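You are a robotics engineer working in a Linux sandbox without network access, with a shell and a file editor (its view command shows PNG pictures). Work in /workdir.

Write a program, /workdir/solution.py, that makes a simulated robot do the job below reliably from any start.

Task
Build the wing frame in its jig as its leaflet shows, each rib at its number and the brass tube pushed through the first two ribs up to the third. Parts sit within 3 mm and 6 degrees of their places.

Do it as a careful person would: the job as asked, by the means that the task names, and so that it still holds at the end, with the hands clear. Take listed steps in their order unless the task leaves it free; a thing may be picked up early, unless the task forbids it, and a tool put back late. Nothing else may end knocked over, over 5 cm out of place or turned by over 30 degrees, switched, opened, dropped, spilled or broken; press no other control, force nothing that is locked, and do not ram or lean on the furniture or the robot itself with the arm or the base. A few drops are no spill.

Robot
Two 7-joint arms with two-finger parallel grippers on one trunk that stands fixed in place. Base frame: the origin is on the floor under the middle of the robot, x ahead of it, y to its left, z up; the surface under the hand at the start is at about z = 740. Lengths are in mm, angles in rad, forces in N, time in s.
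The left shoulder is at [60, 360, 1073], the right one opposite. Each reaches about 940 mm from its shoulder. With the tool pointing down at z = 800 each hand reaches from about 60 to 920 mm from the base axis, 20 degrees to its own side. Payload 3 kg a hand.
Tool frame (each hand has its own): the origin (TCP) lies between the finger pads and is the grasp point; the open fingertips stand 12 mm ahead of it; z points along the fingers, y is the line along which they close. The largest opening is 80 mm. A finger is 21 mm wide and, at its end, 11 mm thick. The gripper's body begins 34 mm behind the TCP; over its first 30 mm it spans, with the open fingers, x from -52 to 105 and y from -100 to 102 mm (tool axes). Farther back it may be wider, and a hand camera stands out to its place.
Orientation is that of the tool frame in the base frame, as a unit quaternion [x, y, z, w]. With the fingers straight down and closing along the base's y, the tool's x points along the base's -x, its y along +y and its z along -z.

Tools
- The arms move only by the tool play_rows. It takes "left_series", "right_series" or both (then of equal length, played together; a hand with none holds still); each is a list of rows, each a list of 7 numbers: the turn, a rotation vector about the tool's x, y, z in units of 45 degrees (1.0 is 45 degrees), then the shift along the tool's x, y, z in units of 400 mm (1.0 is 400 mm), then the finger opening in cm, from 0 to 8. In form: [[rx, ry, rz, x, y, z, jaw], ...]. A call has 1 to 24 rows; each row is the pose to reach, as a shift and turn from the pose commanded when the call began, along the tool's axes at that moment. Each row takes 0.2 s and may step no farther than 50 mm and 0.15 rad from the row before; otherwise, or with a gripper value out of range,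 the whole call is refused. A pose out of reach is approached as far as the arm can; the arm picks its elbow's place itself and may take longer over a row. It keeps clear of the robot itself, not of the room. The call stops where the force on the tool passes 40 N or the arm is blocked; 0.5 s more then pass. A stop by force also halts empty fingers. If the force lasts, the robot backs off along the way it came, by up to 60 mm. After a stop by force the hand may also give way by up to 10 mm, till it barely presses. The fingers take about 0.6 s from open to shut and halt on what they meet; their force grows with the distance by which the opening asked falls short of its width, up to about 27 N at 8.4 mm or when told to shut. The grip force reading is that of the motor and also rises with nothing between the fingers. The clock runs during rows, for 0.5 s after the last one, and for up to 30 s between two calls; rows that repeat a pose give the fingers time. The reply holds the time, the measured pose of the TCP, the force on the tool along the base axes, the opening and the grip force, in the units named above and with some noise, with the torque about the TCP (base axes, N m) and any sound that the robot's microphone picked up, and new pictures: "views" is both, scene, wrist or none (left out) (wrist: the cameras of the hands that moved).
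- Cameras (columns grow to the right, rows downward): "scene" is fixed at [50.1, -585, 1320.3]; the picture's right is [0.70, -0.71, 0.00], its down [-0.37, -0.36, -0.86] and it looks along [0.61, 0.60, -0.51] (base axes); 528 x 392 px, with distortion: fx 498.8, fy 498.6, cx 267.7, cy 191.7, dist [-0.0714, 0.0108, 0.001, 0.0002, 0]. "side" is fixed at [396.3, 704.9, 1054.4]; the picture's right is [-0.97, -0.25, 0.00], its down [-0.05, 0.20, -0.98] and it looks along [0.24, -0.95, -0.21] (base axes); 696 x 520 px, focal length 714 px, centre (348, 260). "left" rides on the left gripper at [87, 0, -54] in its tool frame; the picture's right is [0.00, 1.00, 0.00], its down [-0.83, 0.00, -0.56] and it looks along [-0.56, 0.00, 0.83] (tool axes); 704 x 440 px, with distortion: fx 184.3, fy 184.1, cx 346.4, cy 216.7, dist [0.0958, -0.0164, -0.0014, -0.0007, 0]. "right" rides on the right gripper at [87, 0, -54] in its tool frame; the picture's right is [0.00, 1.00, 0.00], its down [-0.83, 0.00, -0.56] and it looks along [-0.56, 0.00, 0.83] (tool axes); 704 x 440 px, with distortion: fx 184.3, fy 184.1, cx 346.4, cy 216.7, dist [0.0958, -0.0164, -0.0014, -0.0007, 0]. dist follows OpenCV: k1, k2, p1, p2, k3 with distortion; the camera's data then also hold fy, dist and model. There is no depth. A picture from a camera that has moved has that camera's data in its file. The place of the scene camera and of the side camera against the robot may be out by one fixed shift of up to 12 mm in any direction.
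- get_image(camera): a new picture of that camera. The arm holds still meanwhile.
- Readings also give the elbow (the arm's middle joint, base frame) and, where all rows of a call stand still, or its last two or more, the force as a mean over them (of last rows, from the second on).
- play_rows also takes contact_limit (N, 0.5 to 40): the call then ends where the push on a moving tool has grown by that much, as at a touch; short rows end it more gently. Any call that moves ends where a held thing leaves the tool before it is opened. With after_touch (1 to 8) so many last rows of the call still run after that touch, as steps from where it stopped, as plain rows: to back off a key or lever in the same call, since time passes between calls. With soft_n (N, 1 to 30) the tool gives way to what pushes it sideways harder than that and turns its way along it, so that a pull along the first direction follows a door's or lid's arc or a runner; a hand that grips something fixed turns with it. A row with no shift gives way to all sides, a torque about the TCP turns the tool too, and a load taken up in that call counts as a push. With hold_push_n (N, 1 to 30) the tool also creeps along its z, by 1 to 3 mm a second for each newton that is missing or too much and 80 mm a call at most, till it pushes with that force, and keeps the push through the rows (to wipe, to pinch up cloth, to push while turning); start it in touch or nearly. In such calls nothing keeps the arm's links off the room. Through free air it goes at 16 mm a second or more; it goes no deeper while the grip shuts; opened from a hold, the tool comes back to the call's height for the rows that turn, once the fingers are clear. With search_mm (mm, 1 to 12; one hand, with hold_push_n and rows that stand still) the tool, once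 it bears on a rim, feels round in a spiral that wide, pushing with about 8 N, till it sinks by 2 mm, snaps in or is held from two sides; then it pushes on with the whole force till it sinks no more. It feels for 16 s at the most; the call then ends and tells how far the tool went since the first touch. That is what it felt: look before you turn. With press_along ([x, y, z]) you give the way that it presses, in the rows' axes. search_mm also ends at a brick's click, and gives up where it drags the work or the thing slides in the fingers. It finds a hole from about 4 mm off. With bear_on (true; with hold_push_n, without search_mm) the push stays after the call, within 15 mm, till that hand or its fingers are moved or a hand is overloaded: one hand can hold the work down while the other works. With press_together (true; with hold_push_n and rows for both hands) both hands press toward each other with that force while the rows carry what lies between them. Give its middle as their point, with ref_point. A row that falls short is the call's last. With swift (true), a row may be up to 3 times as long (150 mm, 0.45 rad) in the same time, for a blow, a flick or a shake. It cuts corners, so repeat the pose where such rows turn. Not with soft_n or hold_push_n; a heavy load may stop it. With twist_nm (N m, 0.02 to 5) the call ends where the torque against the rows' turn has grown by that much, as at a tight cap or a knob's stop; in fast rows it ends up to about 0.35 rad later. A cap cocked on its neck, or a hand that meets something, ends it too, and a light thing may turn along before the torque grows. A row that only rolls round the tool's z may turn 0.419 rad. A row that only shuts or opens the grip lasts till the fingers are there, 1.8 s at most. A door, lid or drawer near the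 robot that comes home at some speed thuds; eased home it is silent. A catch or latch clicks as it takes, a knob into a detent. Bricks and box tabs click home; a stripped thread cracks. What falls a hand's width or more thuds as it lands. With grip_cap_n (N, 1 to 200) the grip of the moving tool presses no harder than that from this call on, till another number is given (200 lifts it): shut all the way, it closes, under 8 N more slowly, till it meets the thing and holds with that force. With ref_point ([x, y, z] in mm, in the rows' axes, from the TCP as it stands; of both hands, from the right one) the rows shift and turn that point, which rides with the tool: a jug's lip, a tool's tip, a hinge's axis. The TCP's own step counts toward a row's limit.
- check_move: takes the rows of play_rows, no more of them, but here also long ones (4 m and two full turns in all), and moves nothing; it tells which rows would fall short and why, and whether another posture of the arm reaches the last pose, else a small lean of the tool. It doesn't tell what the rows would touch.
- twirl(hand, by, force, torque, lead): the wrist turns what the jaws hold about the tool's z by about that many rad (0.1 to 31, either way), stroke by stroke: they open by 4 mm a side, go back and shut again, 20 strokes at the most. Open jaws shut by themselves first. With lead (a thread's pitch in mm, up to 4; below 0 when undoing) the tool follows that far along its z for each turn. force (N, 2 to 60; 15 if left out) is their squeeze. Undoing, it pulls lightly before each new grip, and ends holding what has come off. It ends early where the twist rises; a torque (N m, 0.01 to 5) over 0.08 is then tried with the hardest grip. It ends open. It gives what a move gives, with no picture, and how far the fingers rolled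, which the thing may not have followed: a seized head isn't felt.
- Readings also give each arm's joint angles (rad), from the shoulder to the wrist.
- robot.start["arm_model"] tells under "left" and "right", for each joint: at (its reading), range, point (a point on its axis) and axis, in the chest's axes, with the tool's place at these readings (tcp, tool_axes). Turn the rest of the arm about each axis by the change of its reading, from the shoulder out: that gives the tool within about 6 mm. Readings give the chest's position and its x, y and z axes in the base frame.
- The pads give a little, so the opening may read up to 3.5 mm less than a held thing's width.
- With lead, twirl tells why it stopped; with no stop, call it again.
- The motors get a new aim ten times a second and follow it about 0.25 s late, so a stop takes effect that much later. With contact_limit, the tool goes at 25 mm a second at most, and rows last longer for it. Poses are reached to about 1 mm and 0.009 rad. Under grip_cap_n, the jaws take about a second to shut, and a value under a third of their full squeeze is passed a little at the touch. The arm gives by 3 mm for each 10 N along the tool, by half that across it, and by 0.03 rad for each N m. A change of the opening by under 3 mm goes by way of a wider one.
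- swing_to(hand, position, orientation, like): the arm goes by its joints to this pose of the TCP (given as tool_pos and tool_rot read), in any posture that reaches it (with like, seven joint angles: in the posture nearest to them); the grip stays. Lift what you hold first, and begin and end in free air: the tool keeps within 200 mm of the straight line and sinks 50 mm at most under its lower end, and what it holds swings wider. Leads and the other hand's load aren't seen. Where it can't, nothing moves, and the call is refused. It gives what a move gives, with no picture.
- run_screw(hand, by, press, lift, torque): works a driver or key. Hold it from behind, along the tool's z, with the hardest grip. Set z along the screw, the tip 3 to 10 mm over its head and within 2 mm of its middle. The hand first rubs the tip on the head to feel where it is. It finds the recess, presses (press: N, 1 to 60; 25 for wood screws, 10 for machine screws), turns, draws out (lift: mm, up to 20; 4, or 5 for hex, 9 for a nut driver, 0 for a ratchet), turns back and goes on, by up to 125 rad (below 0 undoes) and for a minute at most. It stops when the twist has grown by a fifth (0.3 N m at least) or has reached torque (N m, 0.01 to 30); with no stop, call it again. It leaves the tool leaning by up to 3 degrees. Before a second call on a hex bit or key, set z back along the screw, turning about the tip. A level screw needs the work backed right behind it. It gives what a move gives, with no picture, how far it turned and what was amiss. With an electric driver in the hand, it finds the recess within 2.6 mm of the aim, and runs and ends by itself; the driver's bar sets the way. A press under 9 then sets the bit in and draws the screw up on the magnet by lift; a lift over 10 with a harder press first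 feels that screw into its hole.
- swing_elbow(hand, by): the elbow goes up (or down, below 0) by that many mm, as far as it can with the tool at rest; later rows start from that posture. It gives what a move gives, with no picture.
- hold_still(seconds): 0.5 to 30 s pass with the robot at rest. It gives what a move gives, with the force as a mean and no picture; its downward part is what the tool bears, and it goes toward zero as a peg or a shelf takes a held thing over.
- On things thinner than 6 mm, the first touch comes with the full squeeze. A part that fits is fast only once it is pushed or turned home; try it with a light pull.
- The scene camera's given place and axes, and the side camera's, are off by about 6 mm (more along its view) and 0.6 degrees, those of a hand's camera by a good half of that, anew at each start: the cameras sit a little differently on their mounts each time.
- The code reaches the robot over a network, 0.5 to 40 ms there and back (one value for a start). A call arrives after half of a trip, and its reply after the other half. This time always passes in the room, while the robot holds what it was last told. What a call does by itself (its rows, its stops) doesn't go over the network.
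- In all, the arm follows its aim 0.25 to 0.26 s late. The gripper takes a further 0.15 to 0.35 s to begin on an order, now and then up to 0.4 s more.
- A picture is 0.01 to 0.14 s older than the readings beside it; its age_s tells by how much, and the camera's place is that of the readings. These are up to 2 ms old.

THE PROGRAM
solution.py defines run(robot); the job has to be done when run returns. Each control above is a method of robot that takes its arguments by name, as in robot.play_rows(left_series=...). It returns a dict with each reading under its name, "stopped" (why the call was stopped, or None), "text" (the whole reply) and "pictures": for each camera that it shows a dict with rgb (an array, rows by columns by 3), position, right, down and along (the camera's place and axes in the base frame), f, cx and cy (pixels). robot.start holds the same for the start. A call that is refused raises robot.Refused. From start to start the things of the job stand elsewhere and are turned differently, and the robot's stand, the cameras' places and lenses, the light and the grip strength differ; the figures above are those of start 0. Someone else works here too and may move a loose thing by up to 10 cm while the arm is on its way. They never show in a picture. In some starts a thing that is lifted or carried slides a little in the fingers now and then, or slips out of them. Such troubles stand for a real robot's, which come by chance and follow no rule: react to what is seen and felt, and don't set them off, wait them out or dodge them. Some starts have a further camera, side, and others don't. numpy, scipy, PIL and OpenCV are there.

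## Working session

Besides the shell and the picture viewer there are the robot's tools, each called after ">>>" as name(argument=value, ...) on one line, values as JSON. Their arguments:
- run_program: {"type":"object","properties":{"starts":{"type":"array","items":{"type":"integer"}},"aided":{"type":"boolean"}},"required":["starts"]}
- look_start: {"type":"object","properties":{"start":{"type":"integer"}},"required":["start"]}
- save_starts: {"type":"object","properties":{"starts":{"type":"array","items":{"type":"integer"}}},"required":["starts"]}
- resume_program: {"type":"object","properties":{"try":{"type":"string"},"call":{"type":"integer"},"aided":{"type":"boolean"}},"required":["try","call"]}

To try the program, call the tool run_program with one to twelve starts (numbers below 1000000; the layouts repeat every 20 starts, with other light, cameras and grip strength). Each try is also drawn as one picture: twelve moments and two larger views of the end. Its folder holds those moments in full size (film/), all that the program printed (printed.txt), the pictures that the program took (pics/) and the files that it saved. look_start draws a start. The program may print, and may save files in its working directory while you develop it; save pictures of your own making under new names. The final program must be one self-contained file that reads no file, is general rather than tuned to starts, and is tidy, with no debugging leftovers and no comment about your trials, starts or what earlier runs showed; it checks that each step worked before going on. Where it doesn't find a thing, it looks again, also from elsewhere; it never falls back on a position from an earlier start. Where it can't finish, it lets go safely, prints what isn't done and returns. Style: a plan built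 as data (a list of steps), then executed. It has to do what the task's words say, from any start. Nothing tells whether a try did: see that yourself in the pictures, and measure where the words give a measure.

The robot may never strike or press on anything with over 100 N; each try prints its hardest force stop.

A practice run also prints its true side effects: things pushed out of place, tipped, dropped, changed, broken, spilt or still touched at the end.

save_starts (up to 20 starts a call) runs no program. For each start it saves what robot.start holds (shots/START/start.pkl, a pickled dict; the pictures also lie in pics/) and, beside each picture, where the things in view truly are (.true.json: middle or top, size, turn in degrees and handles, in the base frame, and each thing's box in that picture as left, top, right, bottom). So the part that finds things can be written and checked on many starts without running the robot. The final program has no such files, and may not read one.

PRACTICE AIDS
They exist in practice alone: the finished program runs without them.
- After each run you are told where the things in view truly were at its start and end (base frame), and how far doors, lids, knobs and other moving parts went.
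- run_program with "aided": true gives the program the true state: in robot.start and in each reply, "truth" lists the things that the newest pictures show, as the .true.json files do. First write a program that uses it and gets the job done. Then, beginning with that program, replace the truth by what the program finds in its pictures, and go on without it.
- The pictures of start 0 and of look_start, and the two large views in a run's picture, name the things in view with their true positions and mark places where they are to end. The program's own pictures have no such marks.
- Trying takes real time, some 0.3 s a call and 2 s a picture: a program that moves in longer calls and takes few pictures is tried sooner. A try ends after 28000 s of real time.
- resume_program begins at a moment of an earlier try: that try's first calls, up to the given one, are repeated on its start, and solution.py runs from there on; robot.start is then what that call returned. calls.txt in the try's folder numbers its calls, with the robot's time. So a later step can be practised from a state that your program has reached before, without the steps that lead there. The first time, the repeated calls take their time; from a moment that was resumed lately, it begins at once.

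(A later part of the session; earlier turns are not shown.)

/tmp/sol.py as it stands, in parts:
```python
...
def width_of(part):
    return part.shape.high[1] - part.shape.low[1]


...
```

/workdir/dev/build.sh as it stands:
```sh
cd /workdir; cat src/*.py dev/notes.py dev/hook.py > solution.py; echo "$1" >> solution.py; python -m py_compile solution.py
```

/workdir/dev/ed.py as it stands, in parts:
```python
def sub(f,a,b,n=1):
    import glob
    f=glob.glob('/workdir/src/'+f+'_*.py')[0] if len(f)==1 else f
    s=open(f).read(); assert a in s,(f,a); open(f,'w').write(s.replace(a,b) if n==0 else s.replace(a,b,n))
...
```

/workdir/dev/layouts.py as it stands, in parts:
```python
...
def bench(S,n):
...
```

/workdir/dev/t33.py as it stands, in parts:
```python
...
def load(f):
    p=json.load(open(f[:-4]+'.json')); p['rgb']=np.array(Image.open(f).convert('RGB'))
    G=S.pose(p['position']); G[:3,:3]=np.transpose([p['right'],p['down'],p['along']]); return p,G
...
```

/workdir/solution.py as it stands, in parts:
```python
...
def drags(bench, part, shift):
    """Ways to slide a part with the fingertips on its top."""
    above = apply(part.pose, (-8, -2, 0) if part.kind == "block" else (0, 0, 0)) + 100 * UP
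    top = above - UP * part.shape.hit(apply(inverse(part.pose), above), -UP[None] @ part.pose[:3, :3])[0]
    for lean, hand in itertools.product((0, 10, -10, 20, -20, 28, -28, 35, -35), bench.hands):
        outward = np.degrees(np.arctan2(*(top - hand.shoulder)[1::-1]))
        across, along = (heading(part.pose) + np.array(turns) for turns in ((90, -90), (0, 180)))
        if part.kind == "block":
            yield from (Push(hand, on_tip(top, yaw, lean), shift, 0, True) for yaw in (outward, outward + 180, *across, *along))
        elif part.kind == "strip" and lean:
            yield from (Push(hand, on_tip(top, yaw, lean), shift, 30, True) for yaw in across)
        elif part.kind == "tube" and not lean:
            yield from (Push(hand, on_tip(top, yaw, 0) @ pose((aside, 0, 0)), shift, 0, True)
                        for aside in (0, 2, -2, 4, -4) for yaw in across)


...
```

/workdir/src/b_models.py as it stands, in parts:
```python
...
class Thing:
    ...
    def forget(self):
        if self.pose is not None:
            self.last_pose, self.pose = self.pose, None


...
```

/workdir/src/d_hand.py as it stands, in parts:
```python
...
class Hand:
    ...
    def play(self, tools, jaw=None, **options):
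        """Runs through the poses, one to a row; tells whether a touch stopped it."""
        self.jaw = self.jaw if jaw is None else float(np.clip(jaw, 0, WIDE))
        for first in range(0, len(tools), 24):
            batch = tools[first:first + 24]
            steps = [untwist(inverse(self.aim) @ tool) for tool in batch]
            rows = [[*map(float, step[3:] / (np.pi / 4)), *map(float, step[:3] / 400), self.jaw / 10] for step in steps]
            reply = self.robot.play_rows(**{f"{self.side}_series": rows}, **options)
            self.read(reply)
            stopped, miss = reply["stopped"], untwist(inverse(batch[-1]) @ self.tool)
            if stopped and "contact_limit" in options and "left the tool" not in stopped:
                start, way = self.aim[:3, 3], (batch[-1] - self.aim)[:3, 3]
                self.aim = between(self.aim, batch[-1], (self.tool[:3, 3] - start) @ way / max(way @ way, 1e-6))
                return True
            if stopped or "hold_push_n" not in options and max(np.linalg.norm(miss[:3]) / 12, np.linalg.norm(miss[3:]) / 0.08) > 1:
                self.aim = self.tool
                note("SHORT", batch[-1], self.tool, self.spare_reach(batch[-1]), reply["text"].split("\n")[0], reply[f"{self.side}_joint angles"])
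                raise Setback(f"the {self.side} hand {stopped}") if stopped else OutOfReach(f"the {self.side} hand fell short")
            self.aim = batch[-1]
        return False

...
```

```bash
cd /workdir; cat src/f_grip.py
```

```text
# ---------------------------------------------------------------- choosing grips

@dataclass(frozen=True)
class Handling:
    """How a kind of part is gripped. spots: (along, height) in its frame, the best first."""
    spots: tuple
    rolls: tuple
    lean_cost: float
    force: float


HANDLING = {
    "block": Handling(((-3, 15), (-3, 18), (-17, 18), (12, 18), (-24, 18)), (0, 5, -5), 0.3, 12),
    "strip": Handling(((-56.3, 9.5), (-12.3, 9.5), (-98, 9.5), (75.7, 9.5)), (0, 3, -3, 6, -6, 9, -9, 12, -12), 0.3, 20),
    "rib": Handling(((19.5, 19.5),), (0,), 0.3, 20),
    "tube": Handling(((18, 2), (16.5, 2), (24, 2), (18, 9), (24, 9), (30, 9), (8, 9), (0, 9)), (0, 5, -5), 1.0, 20),
}
LEANS = (0, 8, -8, 16, -16, 24, -24)
# The room that is wished for between each finger and the part on the way down, the least first.
PLAYS = (1.2, 1.6, 2.5, 4.0, 6.0)
RELEASE = 4.0


@dataclass
class Grip:
    """hold: the part's pose in the tool's frame; rest: where it has to be set down for a better grip, if so."""
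    hand: Hand
    hold: np.ndarray
    rest: np.ndarray
    cost: float
    tool: np.ndarray = None
    opening: float = 0.0


@dataclass
class Push:
    """Fingers that go to start and move a part by the shift: from behind it, or by bearing on its top."""
    hand: Hand
    start: np.ndarray
    shift: np.ndarray
    opening: float
    on_top: bool


@dataclass
class Route:
    """How a part is taken: by the grip from the source pose, after the push to there if need be."""
    source: np.ndarray
    grip: Grip
    push: Push


def width_of(part):
    return part.shape.high[1] - part.shape.low[1]


def serves(bench, part, hand, tool, stations):
    """Whether the hand, standing like the tool in the part's frame, can bring the part to all the stations."""
    releasing = gripper_shape(round(width_of(part) + RELEASE))
    return (all(hand.spare_reach(station @ tool) > 3 for station in stations)
            and all(bench.fits(releasing, station @ tool, 0.8, part) for station in stations))


def grips_for(bench, part, goals):
    """The ways to hold the part that serve one of the goals: (cost, stations, rest), the best first."""
    handling, grips = HANDLING[part.kind], []
    for hand, (rank, (along, height)), flip, lean in itertools.product(
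            bench.hands, enumerate(handling.spots), (0, 180), LEANS):
        tool = tool_pose((along, 0, height), flip, lean)
        for cost, stations, rest in goals:
            if serves(bench, part, hand, tool, stations):
                grips.append(Grip(hand, inverse(tool), rest, cost + 2.5 * rank + flip / 45 + handling.lean_cost * abs(lean)))
                break
    return grips


def best_grip(bench, part, source, grips):
    """The best of the grips for which there is room when the part lies at the source, or None."""
    half, options = part.shape.high[2] / 2, []
    for grip, roll in itertools.product(grips, HANDLING[part.kind].rolls):
        tool = source @ pose((0, 0, half), x=roll) @ moved(inverse(grip.hold), (0, 0, -half))
        spare = grip.hand.spare_reach(tool)
        if spare > 3:
            options.append(replace(grip, tool=tool, cost=grip.cost + 0.8 * abs(roll) + 0.3 * max(0, 25 - spare),
                                   opening=width_of(part) + 2 * half * np.sin(np.radians(abs(roll)))))
    best = None
    for grip in sorted(options, key=lambda option: option.cost):
        if best and best.cost < grip.cost + 20 / PLAYS[-1]:
            break
        plays = list(itertools.takewhile(lambda play: bench.fits(
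            gripper_shape(round(grip.opening + 2 * play)), grip.tool, min(0.7 * play, 3.0), part), PLAYS))
        if plays and (not best or grip.cost + 20 / plays[-1] < best.cost):
            best = replace(grip, opening=grip.opening + 2 * plays[-1], cost=grip.cost + 20 / plays[-1])
    return best


def has_room(bench, part, push):
    stops = [moved(push.start, push.shift * share) for share in np.linspace(0, 1, 6)]
    return (min(push.hand.spare_reach(stops[0]), push.hand.spare_reach(stops[-1])) > 3
            and all(bench.fits(gripper_shape(round(push.opening)), stop, 1.2, part) for stop in stops))


def on_tip(place, yaw, lean):
    """The tool's pose that has the lowest edge of its fingertips at the place."""
    return tool_pose(place, yaw, lean) @ pose((-10.9 * np.sign(lean), 0, -12))


def rakes(bench, strip, shift, leans):
    """Ways to pull a strip sideways with the open fingers behind it."""
    side, half = np.sign(shift @ strip.pose[:3, 1]), width_of(strip) / 2
    for lean, facing, hand, along, level in itertools.product(leans, (1, -1), bench.hands, (-25, 25, 0), (-1, 3, 5, 7)):
        def tool_at(back):
            return on_tip((along, -side * back, level), -90 * side * facing, lean * facing)
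        if level < strip.shape.high[2] - 2 and hand.spare_reach(strip.pose @ tool_at(half + 4)) > 3:
            touch = next(back for back in np.arange(half + 8, -half, -0.5)
                         if distance(gripper_shape(round(WIDE)), tool_at(back - 0.5), strip.shape, np.eye(4), 1) <= 0)
            if touch > 0.7 * half:
                yield Push(hand, strip.pose @ tool_at(touch + 2), shift + 2 * unit(shift), WIDE, False)


def drags(bench, part, shift):
    """Ways to slide a part with the fingertips on its top. Narrow strips would roll over, and steep fingers slip."""
    above = apply(part.pose, (-8, -2, 0) if part.kind == "block" else (0, 0, 0)) + 100 * UP
    top = above - UP * part.shape.hit(apply(inverse(part.pose), above), -UP[None] @ part.pose[:3, :3])[0]
    for lean, hand in itertools.product((0, 10, -10, 20, -20), bench.hands):
        outward = np.degrees(np.arctan2(*(top - hand.shoulder)[1::-1]))
        across, along = (heading(part.pose) + np.array(turns) for turns in ((90, -90), (0, 180)))
        if part.kind == "block":
            yield from (Push(hand, on_tip(top, yaw, lean), shift, 0, True) for yaw in (outward, outward + 180, *across, *along))
        elif part.kind == "strip" and lean and width_of(part) > 10:
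            yield from (Push(hand, on_tip(top, yaw, lean), shift, 30, True) for yaw in across)
        elif part.kind == "tube" and not lean:
            yield from (Push(hand, on_tip(top, yaw, 0) @ pose((aside, 0, 0)), shift, 0, True)
                        for aside in (0, 2, -2, 4, -4) for yaw in across)


def choose_push(bench, part, shift):
    """A way to move the part by the shift, or None."""
    ways = drags(bench, part, shift)
    if part.kind == "strip":
        ways = itertools.chain(rakes(bench, part, shift, (1e-3, 8, 16, 20, 25)), ways, rakes(bench, part, shift, (30, 35, 40, 45)))
    return next((push for push in ways if has_room(bench, part, push)), None)


def free_shifts(bench, part, way, step, far):
    """The shifts along the way by which the part can slide without meeting anything."""
    return list(itertools.takewhile(lambda shift: bench.fits(part.shape, moved(part.pose, shift + 1.8 * UP), 1, part),
                                    (way * length for length in np.arange(step, far, step))))


def forward(strip):
    """The level direction across the strip that points toward the robot."""
    return unit(strip.pose[:3, 1] * (1, 1, 0)) * -np.sign(strip.pose[0, 1])


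def shifts_for(bench, part):
    """The shifts by which the part could be pushed to a better place, the shortest first."""
    shifts = []
    if part.kind == "strip":
        shifts = free_shifts(bench, part, forward(part), 4, 60)[1:]
    elif part.kind == "block":
        for angle in range(90, 271, 30):
            shifts += free_shifts(bench, part, pose(z=angle)[:3, 0], 12, 100)
    elif part.kind == "tube" and part.pose[2, 3] < TABLE + 6:
        for angle in (0, 180, 3, -3, 177, -177):
            shifts += free_shifts(bench, part, pose(z=heading(part.pose) + angle)[:3, 0], 10, 150)
    return sorted(shifts, key=np.linalg.norm)


def rests_for(bench, part):
    """Where the part can be set down for a new grip."""
    rests = []
    if part.kind == "block":
        rests = [bench.jig.pose @ pose((x, y, 0), z=turn) for turn, x, ys in (
            (-90, -13, (3, -11, 18, -18)), (90, -15, (-19, 9, -6, 30, 23))) for y in ys]
    elif part.kind == "tube":
        rests = [bench.rack.pose @ pose((-48, y, 22), z=turn) for turn in (90, -90) for y in (0, -8, 8)]
    return [rest for rest in rests if bench.fits(part.shape, moved(rest, 1.8 * UP), 1, part)]


def lies_of(part, where):
    """The poses in which the part looks the same as in this one."""
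    return [where, where @ pose(z=180)] if part.kind == "tube" else [where]


def can_rise(bench, part, source):
    """Whether nothing hangs over the part when it lies at the source."""
    return all(bench.fits(part.shape, moved(source, up * UP), -0.8, part) for up in (5, 10, 15, 22))


def choose_route(bench, part, stations):
    """The least awkward way to take the part to the stations, or None."""
    direct = grips_for(bench, part, [(0, stations, None)])
    goals = []
    for rest in rests_for(bench, part):
        onward = [best_grip(bench, part, lie, direct) for lie in lies_of(part, rest)]
        if any(onward):
            goals.append((6 + min(grip.cost for grip in onward if grip), [rest], rest))
    grips = direct + grips_for(bench, part, sorted(goals, key=lambda goal: goal[0]))
    routes = []
    for shift in [np.zeros(3)] + shifts_for(bench, part):
        effort = 9 * shift.any() + 0.08 * np.linalg.norm(shift)
        if routes and min(route[0] for route in routes) < effort + 6:
            break
        for source in lies_of(part, moved(part.pose, shift)):
            grip = can_rise(bench, part, source) and best_grip(bench, part, source, grips)
            if grip:
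                routes.append((grip.cost + effort, shift, source, grip))
    for cost, shift, source, grip in sorted(routes, key=lambda route: route[0]):
        push = choose_push(bench, part, shift) if shift.any() else None
        if push or not shift.any():
            note("route", part.name, cost, describe(grip, source), push and describe_push(push))
            return Route(source, grip, push)
    return None
```

```bash
cd /workdir; cat src/g_steps.py src/h_plan.py
```

```text
# ---------------------------------------------------------------- handling the parts

NUDGED = (2.0, 2.0, 0.5, 0.05, 0.05, 1.0)
IN_HAND = (0.5, 0.3, 5.0, 0.2, 0.3, 0.2)
IN_PLACE = (2.0, 2.0, 4.0, 1.5, 3.0, 2.0)
# Where else to try, in mm to two sides, when a part does not go in at once.
POKES = ((0, 0), (-1, 0), (1, 0), (0, 1), (0, -1), (-2, 0), (2, 0), (0, 2), (0, -2))
# Where a strip's cradle nearest to the tip lies, from the strip's middle.
LAST_CRADLE = -103.0
# How far the tube stands out beyond its place when it meets ribs 1 and 2.
AT_FIRST_RIB, AT_SECOND_RIB = 88.0, 44.0
# The fingers that feed the tube have room up to this far from the middle of its place.
LET_GO_AT = 59.5


def overlooks(place):
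    """Poses from which a hand's camera sees the place, the nearest first."""
    return [camera_pose(place + (-back, aside, up), yaw, lean)
            for back, up, lean in ((30, 170, -15), (90, 150, 0), (150, 150, 10))
            for aside, yaw in ((70, -20), (-70, 20), (0, 0))]


def close_views(bench, hand, part, tool, count=3):
    """Pictures from above a pose of the tool and from both sides of it, and of a strip's ends."""
    spots = [moved(tool @ pose((-20, aside, 0)), up * UP)
             for up, asides in ((70, (60, -60, 0)), (120, (-110, 110, 30, -30))) for aside in asides]
    views = bench.look_from(hand, spots + overlooks(part.middle), count)
    if not views:
        raise Setback(f"the {part.name} cannot be seen from near")
    if part.kind == "strip":
        for end in (-STRIP_HALF, STRIP_HALF):
            shift = apply(part.pose, (end, 0, 0)) - apply(tool, (CAMERA[0], 0, 0))
            views += bench.look_from(hand, [moved(tool, shift * (1, 1, 0) + (-back, 0, up))
                                            for back, up in ((40, 70), (80, 90), (130, 130))], 1)
    return views


def study(bench, part, hand, tool):
    """Takes a close look at the part and its neighbours."""
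    views, spread = close_views(bench, hand, part, tool), ASKEW if part.kind == "tube" else LYING
    expected = part.pose
    if bench.fit(views, part, spread) < 0.7:
        bench.spot(views, part, [expected], 12, np.arange(-12, 13, 2) if part.kind in ("block", "tube") else [0], 3)
        if part.kind == "rib" or bench.fit(views, part, spread) < 0.6:
            raise Setback(f"the {part.name} is not where it was")
    for other in bench.known(part, bench.leaflet, bench.jig, *bench.built):
        if distance(part.shape, part.pose, other.bulk, other.pose, 25) < 25:
            bench.fit(views, other, STANDING if other.kind == "fixture" else LYING)


def last_look(bench, hand, part):
    """Makes sure that the part, as far as the hand can see it, is still there."""
    view, seen, others = hand.look(), replace(part), bench.known(part)
    share = fit([view], seen, LYING, others)
    note("last look", part.name, share, len(outline_samples(view, part, others)[0]), inverse(part.pose) @ seen.pose)
    if len(outline_samples(view, part, others)[0]) > 15 and (share < 0.4 or np.linalg.norm((seen.pose - part.pose)[:3, 3]) > 4):
        raise Setback(f"the {part.name} has moved")


def shove(bench, part, push):
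    hand, start = push.hand, push.start
    bench.travel(hand, moved(start, 35 * UP), push.opening)
    last_look(bench, hand, part)
    hand.settle_on(moved(start, (7 if push.on_top else 14) * UP))
    touched = hand.feel(moved(start, -3 * push.on_top * UP), 2.0, 1.0)
    amiss = (hand.tool - start)[2, 3] > 3 or push.on_top and not touched
    note("shove down", touched, (hand.tool - start)[:3, 3], hand.force)
    if not amiss:
        if push.on_top:
            hand.drag(push.shift)
        else:
            if not touched:
                hand.settle_on(start)
            hand.feel(moved(hand.aim, push.shift), 6.0, 2.0)
        note("shoved", (hand.tool - start)[:3, 3], push.shift, hand.force)
        gone = (hand.tool - start)[:3, 3] * (1, 1, 0)
        part.pose = moved(part.pose, gone - 2 * unit(gone))
    hand.go(moved(hand.aim, 4 * UP), hand.aim @ pose((0, 0, -40)))
    if amiss:
        raise Setback(f"the fingers did not get to the {part.name}")


def make_room(bench, strip):
    """Pulls a strip toward the front of the stick holder as far as there is room; tells whether there was any."""
    shifts = free_shifts(bench, strip, forward(strip), 1, 14) if strip.pose is not None else []
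    push = choose_push(bench, strip, shifts[-2]) if len(shifts) > 5 else None
    if push:
        shove(bench, strip, push)
    return bool(push)


def pick(bench, part, grip):
    hand, tool = grip.hand, grip.tool
    above = tool @ pose((0, 0, inverse(grip.hold)[2, 3] - part.shape.high[2] - 20))
    bench.travel(hand, moved(above, 15 * UP), round(grip.opening))
    last_look(bench, hand, part)
    hand.settle_on(above)
    if hand.feel(tool, 2.5, 1.5) and (hand.tool - tool)[2, 3] > 2.5:
        note("blocked", inverse(tool) @ hand.tool, hand.force)
        hand.go(above)
        raise Setback(f"the fingers met something beside the {part.name}")
    hand.settle_on(tool)
    hand.set_jaw(0, grip_cap_n=HANDLING[part.kind].force)
    middle = (inverse(grip.hold)[0, 3], 0, part.shape.high[2] / 2)
    offset = apply(inverse(hand.tool) @ part.pose, middle) - apply(grip.hold, middle)
    note("gripped", part.name, hand.gap, offset, hand.force)
    if not max(0.7, width_of(part) - 4) < hand.gap < width_of(part) + 1.5:
        hand.set_jaw(round(grip.opening))
        hand.go(above)
        raise Setback(f"the fingers missed the {part.name}")
    hand.load, hand.hold, hand.origin = part, moved(grip.hold, offset * (1, 0, 1)), hand.tool
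    hand.go(moved(hand.aim, 35 * UP), step=10.0)


def let_go(hand):
    part, hand.load = hand.load, None
    hand.set_jaw(width_of(part) + RELEASE)
    hand.go(moved(hand.aim, 35 * UP), step=10.0)


def lower(bench, hand, tool):
    """Brings the held part down till it touches; gives how far above the tool's pose that is."""
    bench.travel(hand, moved(tool, 40 * UP))
    hand.settle_on(moved(tool, 24 * UP))
    hand.feel(moved(tool, -1.5 * UP), 1.5, 1.5)
    note("lowered", inverse(tool) @ hand.tool, hand.force)
    return (hand.tool - tool)[2, 3]


def fetch(bench, part, stations):
    """Gets the part into a hand that can take it to the stations; gives that hand."""
    if part.pose is None:
        raise Setback(f"the {part.name} was not found")
    for _ in range(6):
        route = choose_route(bench, part, stations)
        if route:
            study(bench, part, route.grip.hand, moved(route.grip.tool, (part.pose - route.source)[:3, 3]))
            route = choose_route(bench, part, stations)
        if not route:
            strips = [other for other in bench.known(part, *bench.built) if other.kind == "strip"]
            if not any(make_room(bench, strip) for strip in sorted(strips, key=lambda strip: strip.middle[0])):
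                raise Setback(f"there is no room to grip the {part.name}")
            continue
        if route.push:
            shove(bench, part, route.push)
            continue
        hand, part.pose = route.grip.hand, route.source
        pick(bench, part, route.grip)
        if route.grip.rest is None:
            return hand
        if lower(bench, hand, route.grip.rest @ inverse(hand.hold)) > 4:
            raise Setback(f"the {part.name} could not be set down")
        let_go(hand)
        part.pose = route.grip.rest
    raise Setback(f"the {part.name} could not be brought into reach")


def check_hold(bench, hand):
    """Looks at the jig, and at whether the held part has slid down in the fingers."""
    view, part = hand.look(), hand.load
    if bench.fit([view], bench.jig, NUDGED) < 0.6:
        raise Setback("the jig is not where it was")
    seen = replace(part)
    share = fit([view], seen, IN_HAND, bench.known(part), (9, 6, 3, 2))
    sunk = (seen.pose - part.pose)[2, 3]
    note("HOLD", part.name, share, sunk, hand.gap)
    if share > 0.6 and sunk < -1.5:
        part.pose = moved(part.pose, sunk * UP)
        hand.hold = inverse(hand.tool) @ part.pose


def slope_of(strip):
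    """The angle at which a strip lies on its last cradle with its root end just over the stop."""
    return np.degrees((strip.stop + 2) / (STRIP_HALF - LAST_CRADLE))


def landing(bench, part):
    """Where a part is set down. A strip lands tip end first and short of the tip block, which is easily tipped."""
    if part.kind != "strip":
        return bench.home(part)
    return bench.home(part) @ pose((LAST_CRADLE + 4, 0, 0), y=-slope_of(part)) @ pose((-LAST_CRADLE, 0, 0))


def slides_in(bench, hand):
    """Slides the landed strip up to the tip block, then lays its root end down; tells whether it met the block."""
    strip = hand.load
    way, slope = -bench.home(strip)[:3, 0], slope_of(strip)
    hand.play([moved(hand.aim, (1.4 + np.radians(slope) * (STRIP_HALF + LAST_CRADLE)) * UP)] * 2)
    met = hand.press(way, 2.5, 9)
    tip = strip.pose @ pose((-STRIP_HALF, 0, 0))
    note("slid", met, inverse(bench.home(strip)) @ tip, hand.force @ bench.home(strip)[:3, :3])
    if met:
        hand.bear(hand.path(hand.aim, tip @ pose(y=slope) @ inverse(tip) @ hand.aim, 1.0, ease=False), way, 2.0)
        note("levelled", inverse(bench.home(strip)) @ strip.pose, hand.force @ bench.home(strip)[:3, :3])
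        hand.press(-UP, 4.5, 6)
        note("pressed", inverse(bench.home(strip)) @ strip.pose, hand.force @ bench.home(strip)[:3, :3])
    return met


def seat(bench, hand):
    """Presses the held part into its place, feeling round for the way in if it catches."""
    part = hand.load
    bench.travel(hand, moved(landing(bench, part) @ inverse(hand.hold), 32 * UP))
    check_hold(bench, hand)
    goal = landing(bench, part)
    entry = next((up for up in range(8, 26) if bench.fits(part.shape, moved(goal, up * UP), 3.0, part)), 26)
    for along, across in (poke for poke in POKES if part.kind != "strip" or not poke[0]):
        start = moved(goal @ pose((along, across, 0)), entry * UP) @ inverse(hand.hold)
        hand.settle_on(start)
        hand.press(-UP, 4.5, entry + 3)
        note("poke", along, across, entry, inverse(goal) @ part.pose, hand.force @ goal[:3, :3])
        if (start - hand.tool)[2, 3] > entry - 3.2 and (part.kind != "strip" or slides_in(bench, hand)):
            return let_go(hand)
        hand.go(moved(hand.aim, (start - hand.tool)[2, 3] * UP), step=10.0)
    raise Setback(f"the {part.name} does not go into its place")


def thread(bench, hand):
    """Feeds the held tube through ribs 1 and 2 as far as the fingers have room."""
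    tube = hand.load

    def tool_at(out, first=(0, 0), second=(0, 0)):
        """The tool's pose when the tube aims this far beside and above the two holes."""
        aside, up = np.subtract(first, second) / (AT_FIRST_RIB - AT_SECOND_RIB)
        line = twist((AT_FIRST_RIB - TUBE_HALF, first[0], first[1] + 0.2, 0, -up, aside))
        return bench.home(tube) @ line @ pose((out - AT_FIRST_RIB + TUBE_HALF, 0, 0)) @ inverse(hand.hold)

    def enters(face, end, *aims):
        for _ in range(3):
            if not hand.feel(tool_at(face + 3, *aims), 3.5, 1.5):
                hand.settle_on(tool_at(face + 3, *aims))
                stopped = hand.feel(tool_at(end, *aims), 2.0, 0.6)
                note("fed", face, aims, stopped, inverse(bench.home(tube)) @ tube.pose, hand.force)
                return not stopped
            note("rubs", inverse(bench.home(tube)) @ tube.pose, hand.force)
        return False

    bench.travel(hand, moved(tool_at(AT_FIRST_RIB + 8), 30 * UP))
    check_hold(bench, hand)
    hand.go(tool_at(AT_FIRST_RIB + 8), step=12)
    last = LET_GO_AT - inverse(hand.hold)[0, 3]
    try:
        first = next((poke for poke in POKES if enters(AT_FIRST_RIB, AT_FIRST_RIB - 6, poke, poke)), None)
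        if first is None or not any(enters(AT_SECOND_RIB, last, first, np.add(first, poke)) for poke in POKES):
            raise Setback("the tube does not go through the ribs")
    except Setback:
        hand.go(moved(hand.aim, (tool_at(AT_FIRST_RIB + 8) - hand.aim)[:3, 3] * (1, 1, 0)), step=3)
        raise
    let_go(hand)


def push_home(bench, hand, tube):
    """Pushes the tube's end with the shut fingers till its other end is at rib 3."""
    def tool_at(out):
        return bench.home(tube) @ tool_pose((TUBE_HALF + 10.9 + out, 0, 6.5))

    out = (inverse(bench.home(tube)) @ tube.pose)[0, 3]
    bench.travel(hand, moved(tool_at(out + 9), 30 * UP), 0)
    hand.go(tool_at(out + 9), step=12)
    hand.settle_on(tool_at(out + 7))
    for end, limit in ((3, 3.0), (0.3, 1.5)):
        stopped = hand.feel(tool_at(end), limit, 1.0)
        note("pushed", stopped, inverse(tool_at(0)) @ hand.tool, hand.force)
    out = -(inverse(tool_at(0)) @ hand.tool)[0, 3]
    tube.pose = bench.home(tube) @ pose((out, 0, 0))
    hand.go(tool_at(out + 8), moved(tool_at(out + 8), 35 * UP), step=10)


def is_in_place(bench, views, part):
    """Measures where the part is; it is in place if its ends are near enough to theirs."""
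    share = bench.fit(views, part, IN_PLACE)
    off = inverse(bench.home(part)) @ part.pose
    ends = np.array([(part.shape.low[0], 0, 0), (part.shape.high[0], 0, 0)])
    miss = np.abs(apply(off, ends) - ends).max(0)
    note("PLACED", part.name, share, off, miss)
    return share > 0.6 and np.all(miss < (3.5, 2.5, 2.5))


def confirm(bench, hand, part):
    views = close_views(bench, hand, part, moved(hand.aim, -42 * UP), 2)
    bench.fit(views, bench.jig, NUDGED)
    if not is_in_place(bench, views, part):
        raise Setback(f"the {part.name} is not in its place")
    bench.built.append(part)
    part.pose = bench.home(part)


# ---------------------------------------------------------------- the plan

def look_around(bench):
    if not bench.calibrated:
        bench.survey()


def lay(bench, name, aside=None):
    """Lays a part in its place in the jig, after pulling the strip aside that would be in its way."""
    part = bench.things[name]
    if aside:
        make_room(bench, bench.things[aside])
    hand = fetch(bench, part, [bench.home(part), landing(bench, part)])
    seat(bench, hand)
    confirm(bench, hand, part)


def join(bench, name):
    tube = bench.things[name]
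    hand = fetch(bench, tube, [bench.home(tube) @ pose((out, 0, 0)) for out in (AT_SECOND_RIB - 2, AT_FIRST_RIB + 8)])
    thread(bench, hand)
    push_home(bench, hand, tube)
    confirm(bench, hand, tube)


def inspect(bench):
    """Looks over the finished frame from three sides."""
    views = []
    for y in (130, 20, -90):
        views += bench.look_from(bench.hands[0], [bench.jig.pose @ pose((0, y, 0)) @ camera_pose(*view) for view in JIG_VIEWS[1:4]])
    bench.fit(views, bench.jig, NUDGED)
    amiss = [part.name for part in bench.built if not is_in_place(bench, views, part)]
    if amiss:
        raise Setback("not in place: " + ", ".join(amiss))


@dataclass(frozen=True)
class Step:
    words: str
    action: object
    arguments: tuple = ()


PLAN = [
    Step("find the jig and the parts", look_around),
    Step("set the tip block on its pins", lay, ("tip block",)),
    Step("lay the lower spar", lay, ("lower spar",)),
    Step("lay the leading edge", lay, ("leading edge",)),
    Step("lay the trailing edge", lay, ("trailing edge", "upper spar")),
    *(Step(f"stand rib {number} at its number", lay, (f"rib {number}",)) for number in range(1, 8)),
    Step("lay the upper spar", lay, ("upper spar",)),
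    Step("push the tube through ribs 1 and 2 up to rib 3", join, ("tube",)),
    Step("check the whole frame", inspect),
]
TRIES = 4


def empty_hands(bench):
    """Puts whatever the hands still hold back where it came from."""
    for hand in bench.hands:
        if hand.load:
            hand.set_jaw(0)
            if hand.gap > 1:
                lower(bench, hand, hand.origin)
                let_go(hand)
            hand.load = None


def carry_out(bench, step):
    """Tries the step, and again after a fresh look at everything; tells whether it worked."""
    for attempt in range(TRIES):
        try:
            if attempt:
                empty_hands(bench)
                bench.survey()
            note("STEP", step.words, attempt)
            step.action(bench, *step.arguments)
            return True
        except Exception as trouble:
            note("SETBACK", trouble, "" if isinstance(trouble, Setback) else traceback.format_exc())
            print(f"{step.words}: {trouble}")
    return False


def stand_clear(bench):
    """Lets go and takes both hands away from the work."""
    for action in (empty_hands, *(functools.partial(Bench.travel, hand=hand, goal=hand.rest) for hand in bench.hands)):
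        try:
            action(bench)
        except Exception as trouble:
            print(f"standing clear: {trouble}")


def run(robot):
    bench = Bench(robot)
    undone = list(itertools.dropwhile(lambda step: carry_out(bench, step), PLAN))
    stand_clear(bench)
    print("Not done: " + "; ".join(step.words for step in undone) if undone else "The wing frame is built.")
```

```bash
cd /workdir; cat dev/hook.py dev/notes.py dev/log.sh dev/t18.py dev/ed.py; ls dev runs
```

```text
import pickle, traceback
SEEN = {}; BENCH = []
ALIAS = {"wing jig": "jig", "brass joiner tube": "tube", **{o + " rib": f"rib {k + 1}" for k, o in enumerate("first second third fourth fifth sixth seventh".split())}}
def watch(truth):
    truth = truth["things"] if isinstance(truth, dict) else truth
    B = BENCH[0]
    for t in truth:
        if "centre" not in t: continue
        name = ALIAS.get(t["name"], t["name"].replace("balsa ", "")); c = np.array(t["centre"], float)
        mid = lambda th: apply(th.pose, (th.shape.low + th.shape.high) / 2)
        if name == "spruce spar":
            if B.things["lower spar"].pose is None or B.things["upper spar"].pose is None: continue
            name = min(("lower spar", "upper spar"), key=lambda n: np.linalg.norm(mid(B.things[n]) - c))
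        th = B.things.get(name); old = SEEN.get(name); new = np.r_[c, t.get("yaw", 0), t.get("tilt", 0)]
        held = any(h.load is th for h in B.hands) and th is not None
        if held: note("T-held", name, (c - mid(th)) @ th.pose[:3, :3], new[3:])
        elif old is not None and (np.linalg.norm(old[:3] - c) > 2.5 or abs(old[4] - new[4]) > 2): note("T-moved", name, old, new)
        else:
            if old is not None: continue
        SEEN[name] = new
class Spy:
    def __init__(self, robot): self.r = robot; self.start = robot.start
    def __getattr__(self, name):
        f = getattr(self.r, name)
        def g(**k):
            CALLS[0] += 1
            rep = f(**k)
            if rep.get("stopped") and "as much as was asked" not in rep["stopped"]: note("stopped", rep["stopped"])
            if "sound" in rep["text"].lower() or "heard" in rep["text"].lower(): note("SOUND", [l for l in rep["text"].split("\n") if "sound" in l.lower() or "heard" in l.lower()])
            if rep.get("truth") and name == "get_image":
                try: watch(rep["truth"])
                except Exception as e: note("watch failed", e)
            return rep
        return g
def save(bench, tag):
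    st = dict(poses={n: t.pose for n, t in bench.things.items()}, built=[t.name for t in bench.built], calls=CALLS[0],
              hands=[dict(aim=h.aim, tool=h.tool, gap=h.gap, jaw=h.jaw, mount_error=h.mount_error, hold=h.hold, origin=h.origin, load=h.load and h.load.name) for h in bench.hands])
    pickle.dump(st, open("state_%d.pkl" % CALLS[0], "wb")); note("STATE", tag)
def restore(robot, path):
    st = pickle.load(open(path, "rb")); spy = Spy(robot)
    spy.start = {f'{s}_{k}': v for s in ('left', 'right') for k, v in dict(tool_pos=[0, 0, 0], tool_rot=[0, 1, 0, 0], finger_gap=80, ft_force=[0, 0, 0]).items()}
    bench = Bench(spy); CALLS[0] = st["calls"]; bench.calibrated = True
    for n, p in st["poses"].items(): bench.things[n].pose = p
    bench.built = [bench.things[n] for n in st["built"]]
    for h, d in zip(bench.hands, st["hands"]):
        h.__dict__.update(d); h.load = d["load"] and bench.things[d["load"]]
    return bench
_seat = seat
def seat(bench, hand):
    save(bench, "seat " + hand.load.name); return _seat(bench, hand)
_carry_out = carry_out
def carry_out(bench, step):
    if step.arguments and bench.things[step.arguments[0]] in bench.built: return True
    if bench.calibrated: save(bench, step.words)
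    return _carry_out(bench, step)
RESUME = None; main = None
def run(robot):
    bench = restore(robot, RESUME) if RESUME else Bench(Spy(robot))
    BENCH.append(bench)
    if main:
        try:
            if not RESUME: bench.survey()
            main(bench)
        except Exception: note(traceback.format_exc())
        return
    undone = list(itertools.dropwhile(lambda step: carry_out(bench, step), PLAN))
    stand_clear(bench)
    note("UNDONE", [s.words for s in undone]); print("UNDONE", len(undone))


import time as _time
_T0 = _time.time()
def _fmt(a):
    if isinstance(a, np.ndarray) and a.shape == (4, 4):
        return "[%.2f %.2f %.2f | %.2f %.2f %.2f]" % (*a[:3, 3], *Rotation.from_matrix(a[:3, :3]).as_euler("ZYX", degrees=True)[::-1])
    if isinstance(a, (np.ndarray, list, tuple)):
        return "(" + " ".join(_fmt(b) for b in a) + ")"
    if isinstance(a, (float, np.floating)):
        return "%.2f" % a
    return str(a)
LOG = open("log.txt", "w")
QUIET = set()
def note(*a):
    if a[0] not in QUIET:
        print("%4.0f #%d" % (_time.time() - _T0, CALLS[0]), *map(_fmt, a), file=LOG, flush=True)
CALLS = [0]
def describe(g, source):
    e = Rotation.from_matrix((inverse(g.hold) @ DOWN)[:3, :3]).as_euler('ZYX', degrees=True); r = np.degrees(np.linalg.norm(untwist(inverse(source) @ g.tool @ g.hold)[3:]))
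    return '%s%s x%.0f z%.1f l%.0f r%.0f o%.0f c%.0f%s' % (g.hand.side[0].upper(), 'f' if abs(e[0]) > 90 else '', *inverse(g.hold)[[0, 2], 3], -e[1], r, g.opening, g.cost, '' if g.rest is None else ' REST')
def describe_push(p):
    e = Rotation.from_matrix((p.start @ DOWN)[:3, :3]).as_euler('ZYX', degrees=True)
    return '%s:%s y%.0f l%.0f by(%.0f %.0f)' % ('drag' if p.on_top else 'rake', p.hand.side[0].upper(), e[0], -e[1], *p.shift[:2])
QUIET.add("fit?")
# usage: log.sh run [pattern to drop]
cut -c1-${W:-170} /workdir/runs/$1*/log.txt | grep -v -E "^ *[0-9]+ #[0-9]+ (${2:-spot|fit|face})"
from layouts import *
S=mod('abcdefg'); pose=S.pose
out=[]
S.note=lambda *a: out.append(' '.join(map(S._fmt,a[1:])))
for n in map(int,sys.argv[1:]):
    B=bench(S,n); K=B.things; t0=time.time(); out.clear()
    for nm in ['tip block','lower spar','leading edge','trailing edge',*[f'rib {k}' for k in range(1,8)],'upper spar','tube']:
        p=K[nm]; home=B.jig.pose@p.home
        st=[home,S.landing(B,p)] if nm!='tube' else [home@pose((x,0,0)) for x in (42,95)]
        if nm=='trailing edge': K['upper spar'].pose=K['upper spar'].pose@pose((0,10,0))
        if nm[:3] in os.environ.get('W','tip lea tra tub'):
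            try:
                for _ in range(5):
                    r=S.choose_route(B,p,st)
                    if not r: raise S.Setback()
                    if r.push: p.pose=r.source
                    elif r.grip.rest is not None: p.pose=r.grip.rest
                    else: break
            except S.Setback as e: out.append('FAIL '+nm)
        p.pose=home; B.built.append(p)
    print(n,'%.0fs'%(time.time()-t0),re.sub(r'\.\d\d|None|tip |ing edge| r0| l0| z9.5','',' | '.join(out)),flush=True)
def sub(f,a,b,n=1):
    import glob
    f=glob.glob('/workdir/src/'+f+'_*.py')[0] if len(f)==1 else f
    s=open(f).read(); assert a in s,(f,a); open(f,'w').write(s.replace(a,b) if n==0 else s.replace(a,b,n))
def cut(f,a,b,new):
    import glob
    f=glob.glob('/workdir/src/'+f+'_*.py')[0] if len(f)==1 else f
    s=open(f).read(); i=s.index(a); j=s.index(b,i+1) if b else len(s); open(f,'w').write(s[:i]+new+s[j:])
dev:
V.pkl
W.pkl
ba.py
ba2.py
base.py
build.sh
ed.py
fitdims.py
geo.py
h2.py
hook.py
hviews.pkl
jigviews.pkl
layouts.py
log.sh
notes.py
off.py
ortho.py
rect.py
sh.py
sheet.py
survey_hook.py
t1.py
t10.py
t11.py
t12.py
t13.py
t14.py
t15.py
t16.py
t17.py
t18.py
t19.py
t2.py
t20.py
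t21.py
t22.py
t23.py
t24.py
t25.py
t26.py
t27.py
t28.py
t29.py
t3.py
t30.py
t31.py
t32.py
t33.py
t34.py
t35.py
t4.py
t5.py
t6.py
t7.py
t8.py
t9.py

runs:
002_start0
003_start0
004_start0
005_start0
006_start0
009_start1
009_start13
009_start16
010_start1
011_start1
012_start1
013_start2
014_start2
015_start2
016_start2
017_start2
018_start2
019_start2
020_start2
021_start2
022_start3
022_start4
022_start5
022_start6
022_start7
022_start9
023_start2
024_start16
025_start20
025_start21
025_start28
025_start32
025_start33
025_start36
026_start21
026_start32
026_start36
026_start5
```

```bash
cd /workdir/dev; cat > /tmp/e5.py <<'EOF'
from ed import *
sub('f','''    for lean, hand in itertools.product((0, 10, -10, 20, -20), bench.hands):''','''    for lean, hand in itertools.product((0, 10, -10, 20, -20, 28, -28, 35, -35), bench.hands):''')
sub('f','''elif part.kind == "strip" and lean and width_of(part) > 10:''','''elif part.kind == "strip" and 0 < abs(lean) <= 20 and width_of(part) > 10:''')
sub('f','''Narrow strips would roll over, and steep fingers slip.''','''Narrow strips would roll over, and slanting fingers slip off them.''')
EOF
PYTHONPATH=. python /tmp/e5.py; cd ..; W='tip' python dev/t18.py 16 0 12 14; grep -h "left the tool" runs/*/log.txt runs/*/printed.txt | head; grep -n -B12 -A25 "left the tool" runs/025_start28/log.txt | cut -c1-200 | head -80
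```

```text
16 5s block 30 R x-17 z18.0 l8 r5 o44 c17 drag:R y-156 l-28 by(-42 -24) | block 17 R x-17 z18.0 l8 r5 o44 c17 
0 10s block 42 Lf x-17 z18.0 o42 c31 REST drag:L y-16 by(-12 21) | block 31 Lf x-17 z18.0 o42 c31 REST  | block 13 R x-17 z18.0 o35 c13 
12 6s block 43 R x-24 z18.0 l8 r5 o44 c26 drag:L y-20 l20 by(-48 -83) | block 26 R x-24 z18.0 l8 r5 o44 c26 
14 8s block 44 Lf x-17 z18.0 o42 c31 REST drag:L y-17 l10 by(-42 24) | block 31 Lf x-17 z18.0 o42 c31 REST  | block 13 R x-17 z18.0 o35 c13 
1149 #864 stopped stopped in row 3 (right hand): the held thing left the tool; the commanded pose is now the measured one
1149 #864 SETBACK the right hand fell short: stopped in row 3 (right hand): the held thing left the tool; the commanded pose is now the measured one 
push the tube through ribs 1 and 2 up to rib 3: the right hand fell short: stopped in row 3 (right hand): the held thing left the tool; the commanded pose is now the measured one
448-1114 #834 T-moved upper spar (556.00 -104.00 815.00 -90.00 0.00) (556.00 -104.00 784.00 -90.00 0.00)
449-1122 #841 fit jig 4 0.93 [589.15 -120.16 754.06 | -0.14 0.02 0.00]
450-1122 #841 fit upper spar 4 0.95 [556.16 -104.33 780.76 | -0.07 0.04 90.14]
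451-1122 #841 PLACED upper spar 0.95 [-1.04 -0.50 0.22 | -0.09 -0.10 0.14] (1.04 0.86 0.47)
452-1122 #841 STATE push the tube through ribs 1 and 2 up to rib 3
453-1122 #841 STEP push the tube through ribs 1 and 2 up to rib 3 0
454-1123 #841 route tube 41.00 R x30 z9.0 l16 r0 o11 c41 None
455-1130 #848 fit tube 3 0.97 [718.31 -81.10 759.68 | -0.37 -12.83 87.41]
456-1130 #848 fit stick holder 3 0.70 [766.44 -101.76 740.00 | -0.00 -0.00 0.15]
457-1131 #848 route tube 36.50 R x30 z9.0 l16 r0 o13 c36 None
458-1135 #850 last look tube 0.94 [-0.18 0.41 -0.37 | 0.00 0.00 0.00]
459-1143 #861 gripped tube 6.90 (0.52 -0.04 0.15) (-0.03 -0.17 0.05)
460:1149 #864 stopped stopped in row 3 (right hand): the held thing left the tool; the commanded pose is now the measured one
461:1149 #864 SETBACK the right hand fell short: stopped in row 3 (right hand): the held thing left the tool; the commanded pose is now the measured one 
462-1153 #868 T-moved tube (718.00 -80.00 760.00 87.00 13.00) (713.00 -83.00 758.00 70.00 18.00)
463-1168 #879 spot jig 0.62 [590.00 -119.00 754.20 | 0.00 0.00 0.00]
464-1168 #879 fit jig 5 0.91 [588.76 -119.99 754.20 | -0.00 0.00 0.08]
465-1169 #879 fit jig 5 0.14 [592.06 -116.77 754.20 | 0.00 -0.00 179.94]
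466-1170 #879 spot stick holder 0.83 [764.76 -101.73 740.00 | 0.00 0.00 0.00]
467-1170 #879 fit stick holder 5 0.77 [762.50 -101.58 740.00 | -0.00 0.00 0.05]
468-1170 #879 spot rib holder 0.94 [614.00 188.00 740.00 | 0.00 0.00 4.00]
469-1171 #879 fit rib holder 5 0.89 [615.27 188.79 740.00 | -0.00 0.00 3.80]
470-1171 #879 fit leaflet 5 0.78 [838.09 -29.60 740.00 | -0.00 -0.00 0.12]
471-1171 #879 spot tube 0.74 [714.50 -82.11 744.00 | 0.00 0.00 69.05]
472-1172 #879 fit tube 5 0.89 [713.51 -82.59 757.35 | -0.12 -15.79 69.89]
473-1172 #879 found tube 0.74 0.89 [713.51 -82.59 757.35 | -0.12 -15.79 69.89]
474-1172 #879 fit stick holder 5 0.71 [762.50 -101.58 740.00 | -0.00 0.00 0.04]
475-1172 #879 fit rib holder 5 0.89 [615.28 188.79 740.00 | -0.00 0.00 3.80]
476-1172 #879 STEP push the tube through ribs 1 and 2 up to rib 3 1
477-1173 #879 route tube 37.00 R x30 z9.0 l8 r5 o12 c37 None
478-1187 #888 fit tube 3 0.95 [713.52 -83.70 757.39 | -0.18 -16.91 70.10]
479-1187 #888 fit stick holder 3 0.48 [763.22 -101.60 740.00 | -0.00 0.00 -1.27]
480-1188 #888 route tube 57.17 R x30 z9.0 l-24 r5 o11 c57 None
481-1191 #890 last look tube 0.91 [0.56 -0.05 -0.24 | -0.00 0.00 -0.02]
482-1202 #906 gripped tube 6.80 (-0.36 0.44 0.49) (-0.49 0.42 1.10)
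483-1210 #910 T-held tube (-0.77 0.22 0.93) (90.00 2.00)
484-1210 #910 fit jig 1 0.88 [588.97 -120.14 753.96 | -0.00 0.01 0.06]
485-1210 #910 fit tube 1 0.90 [576.60 100.12 805.82 | 0.27 -1.03 90.16]
486-1210 #910 HOLD tube 0.90 [0.34 -0.39 -1.26 | 0.00 -0.77 0.06] 6.80
```

```bash
cd /workdir/dev; cat > /tmp/e6.py <<'EOF'
from ed import *
sub('d','''            if stopped and "contact_limit" in options and "left the tool" not in stopped:
''','''            if stopped and "left the tool" in stopped and self.load:
                self.load.forget()
                self.load = None
            elif stopped and "contact_limit" in options:
''')
EOF
PYTHONPATH=. python /tmp/e6.py; cd ..; sh dev/build.sh ''
```

```text
(no output)
```

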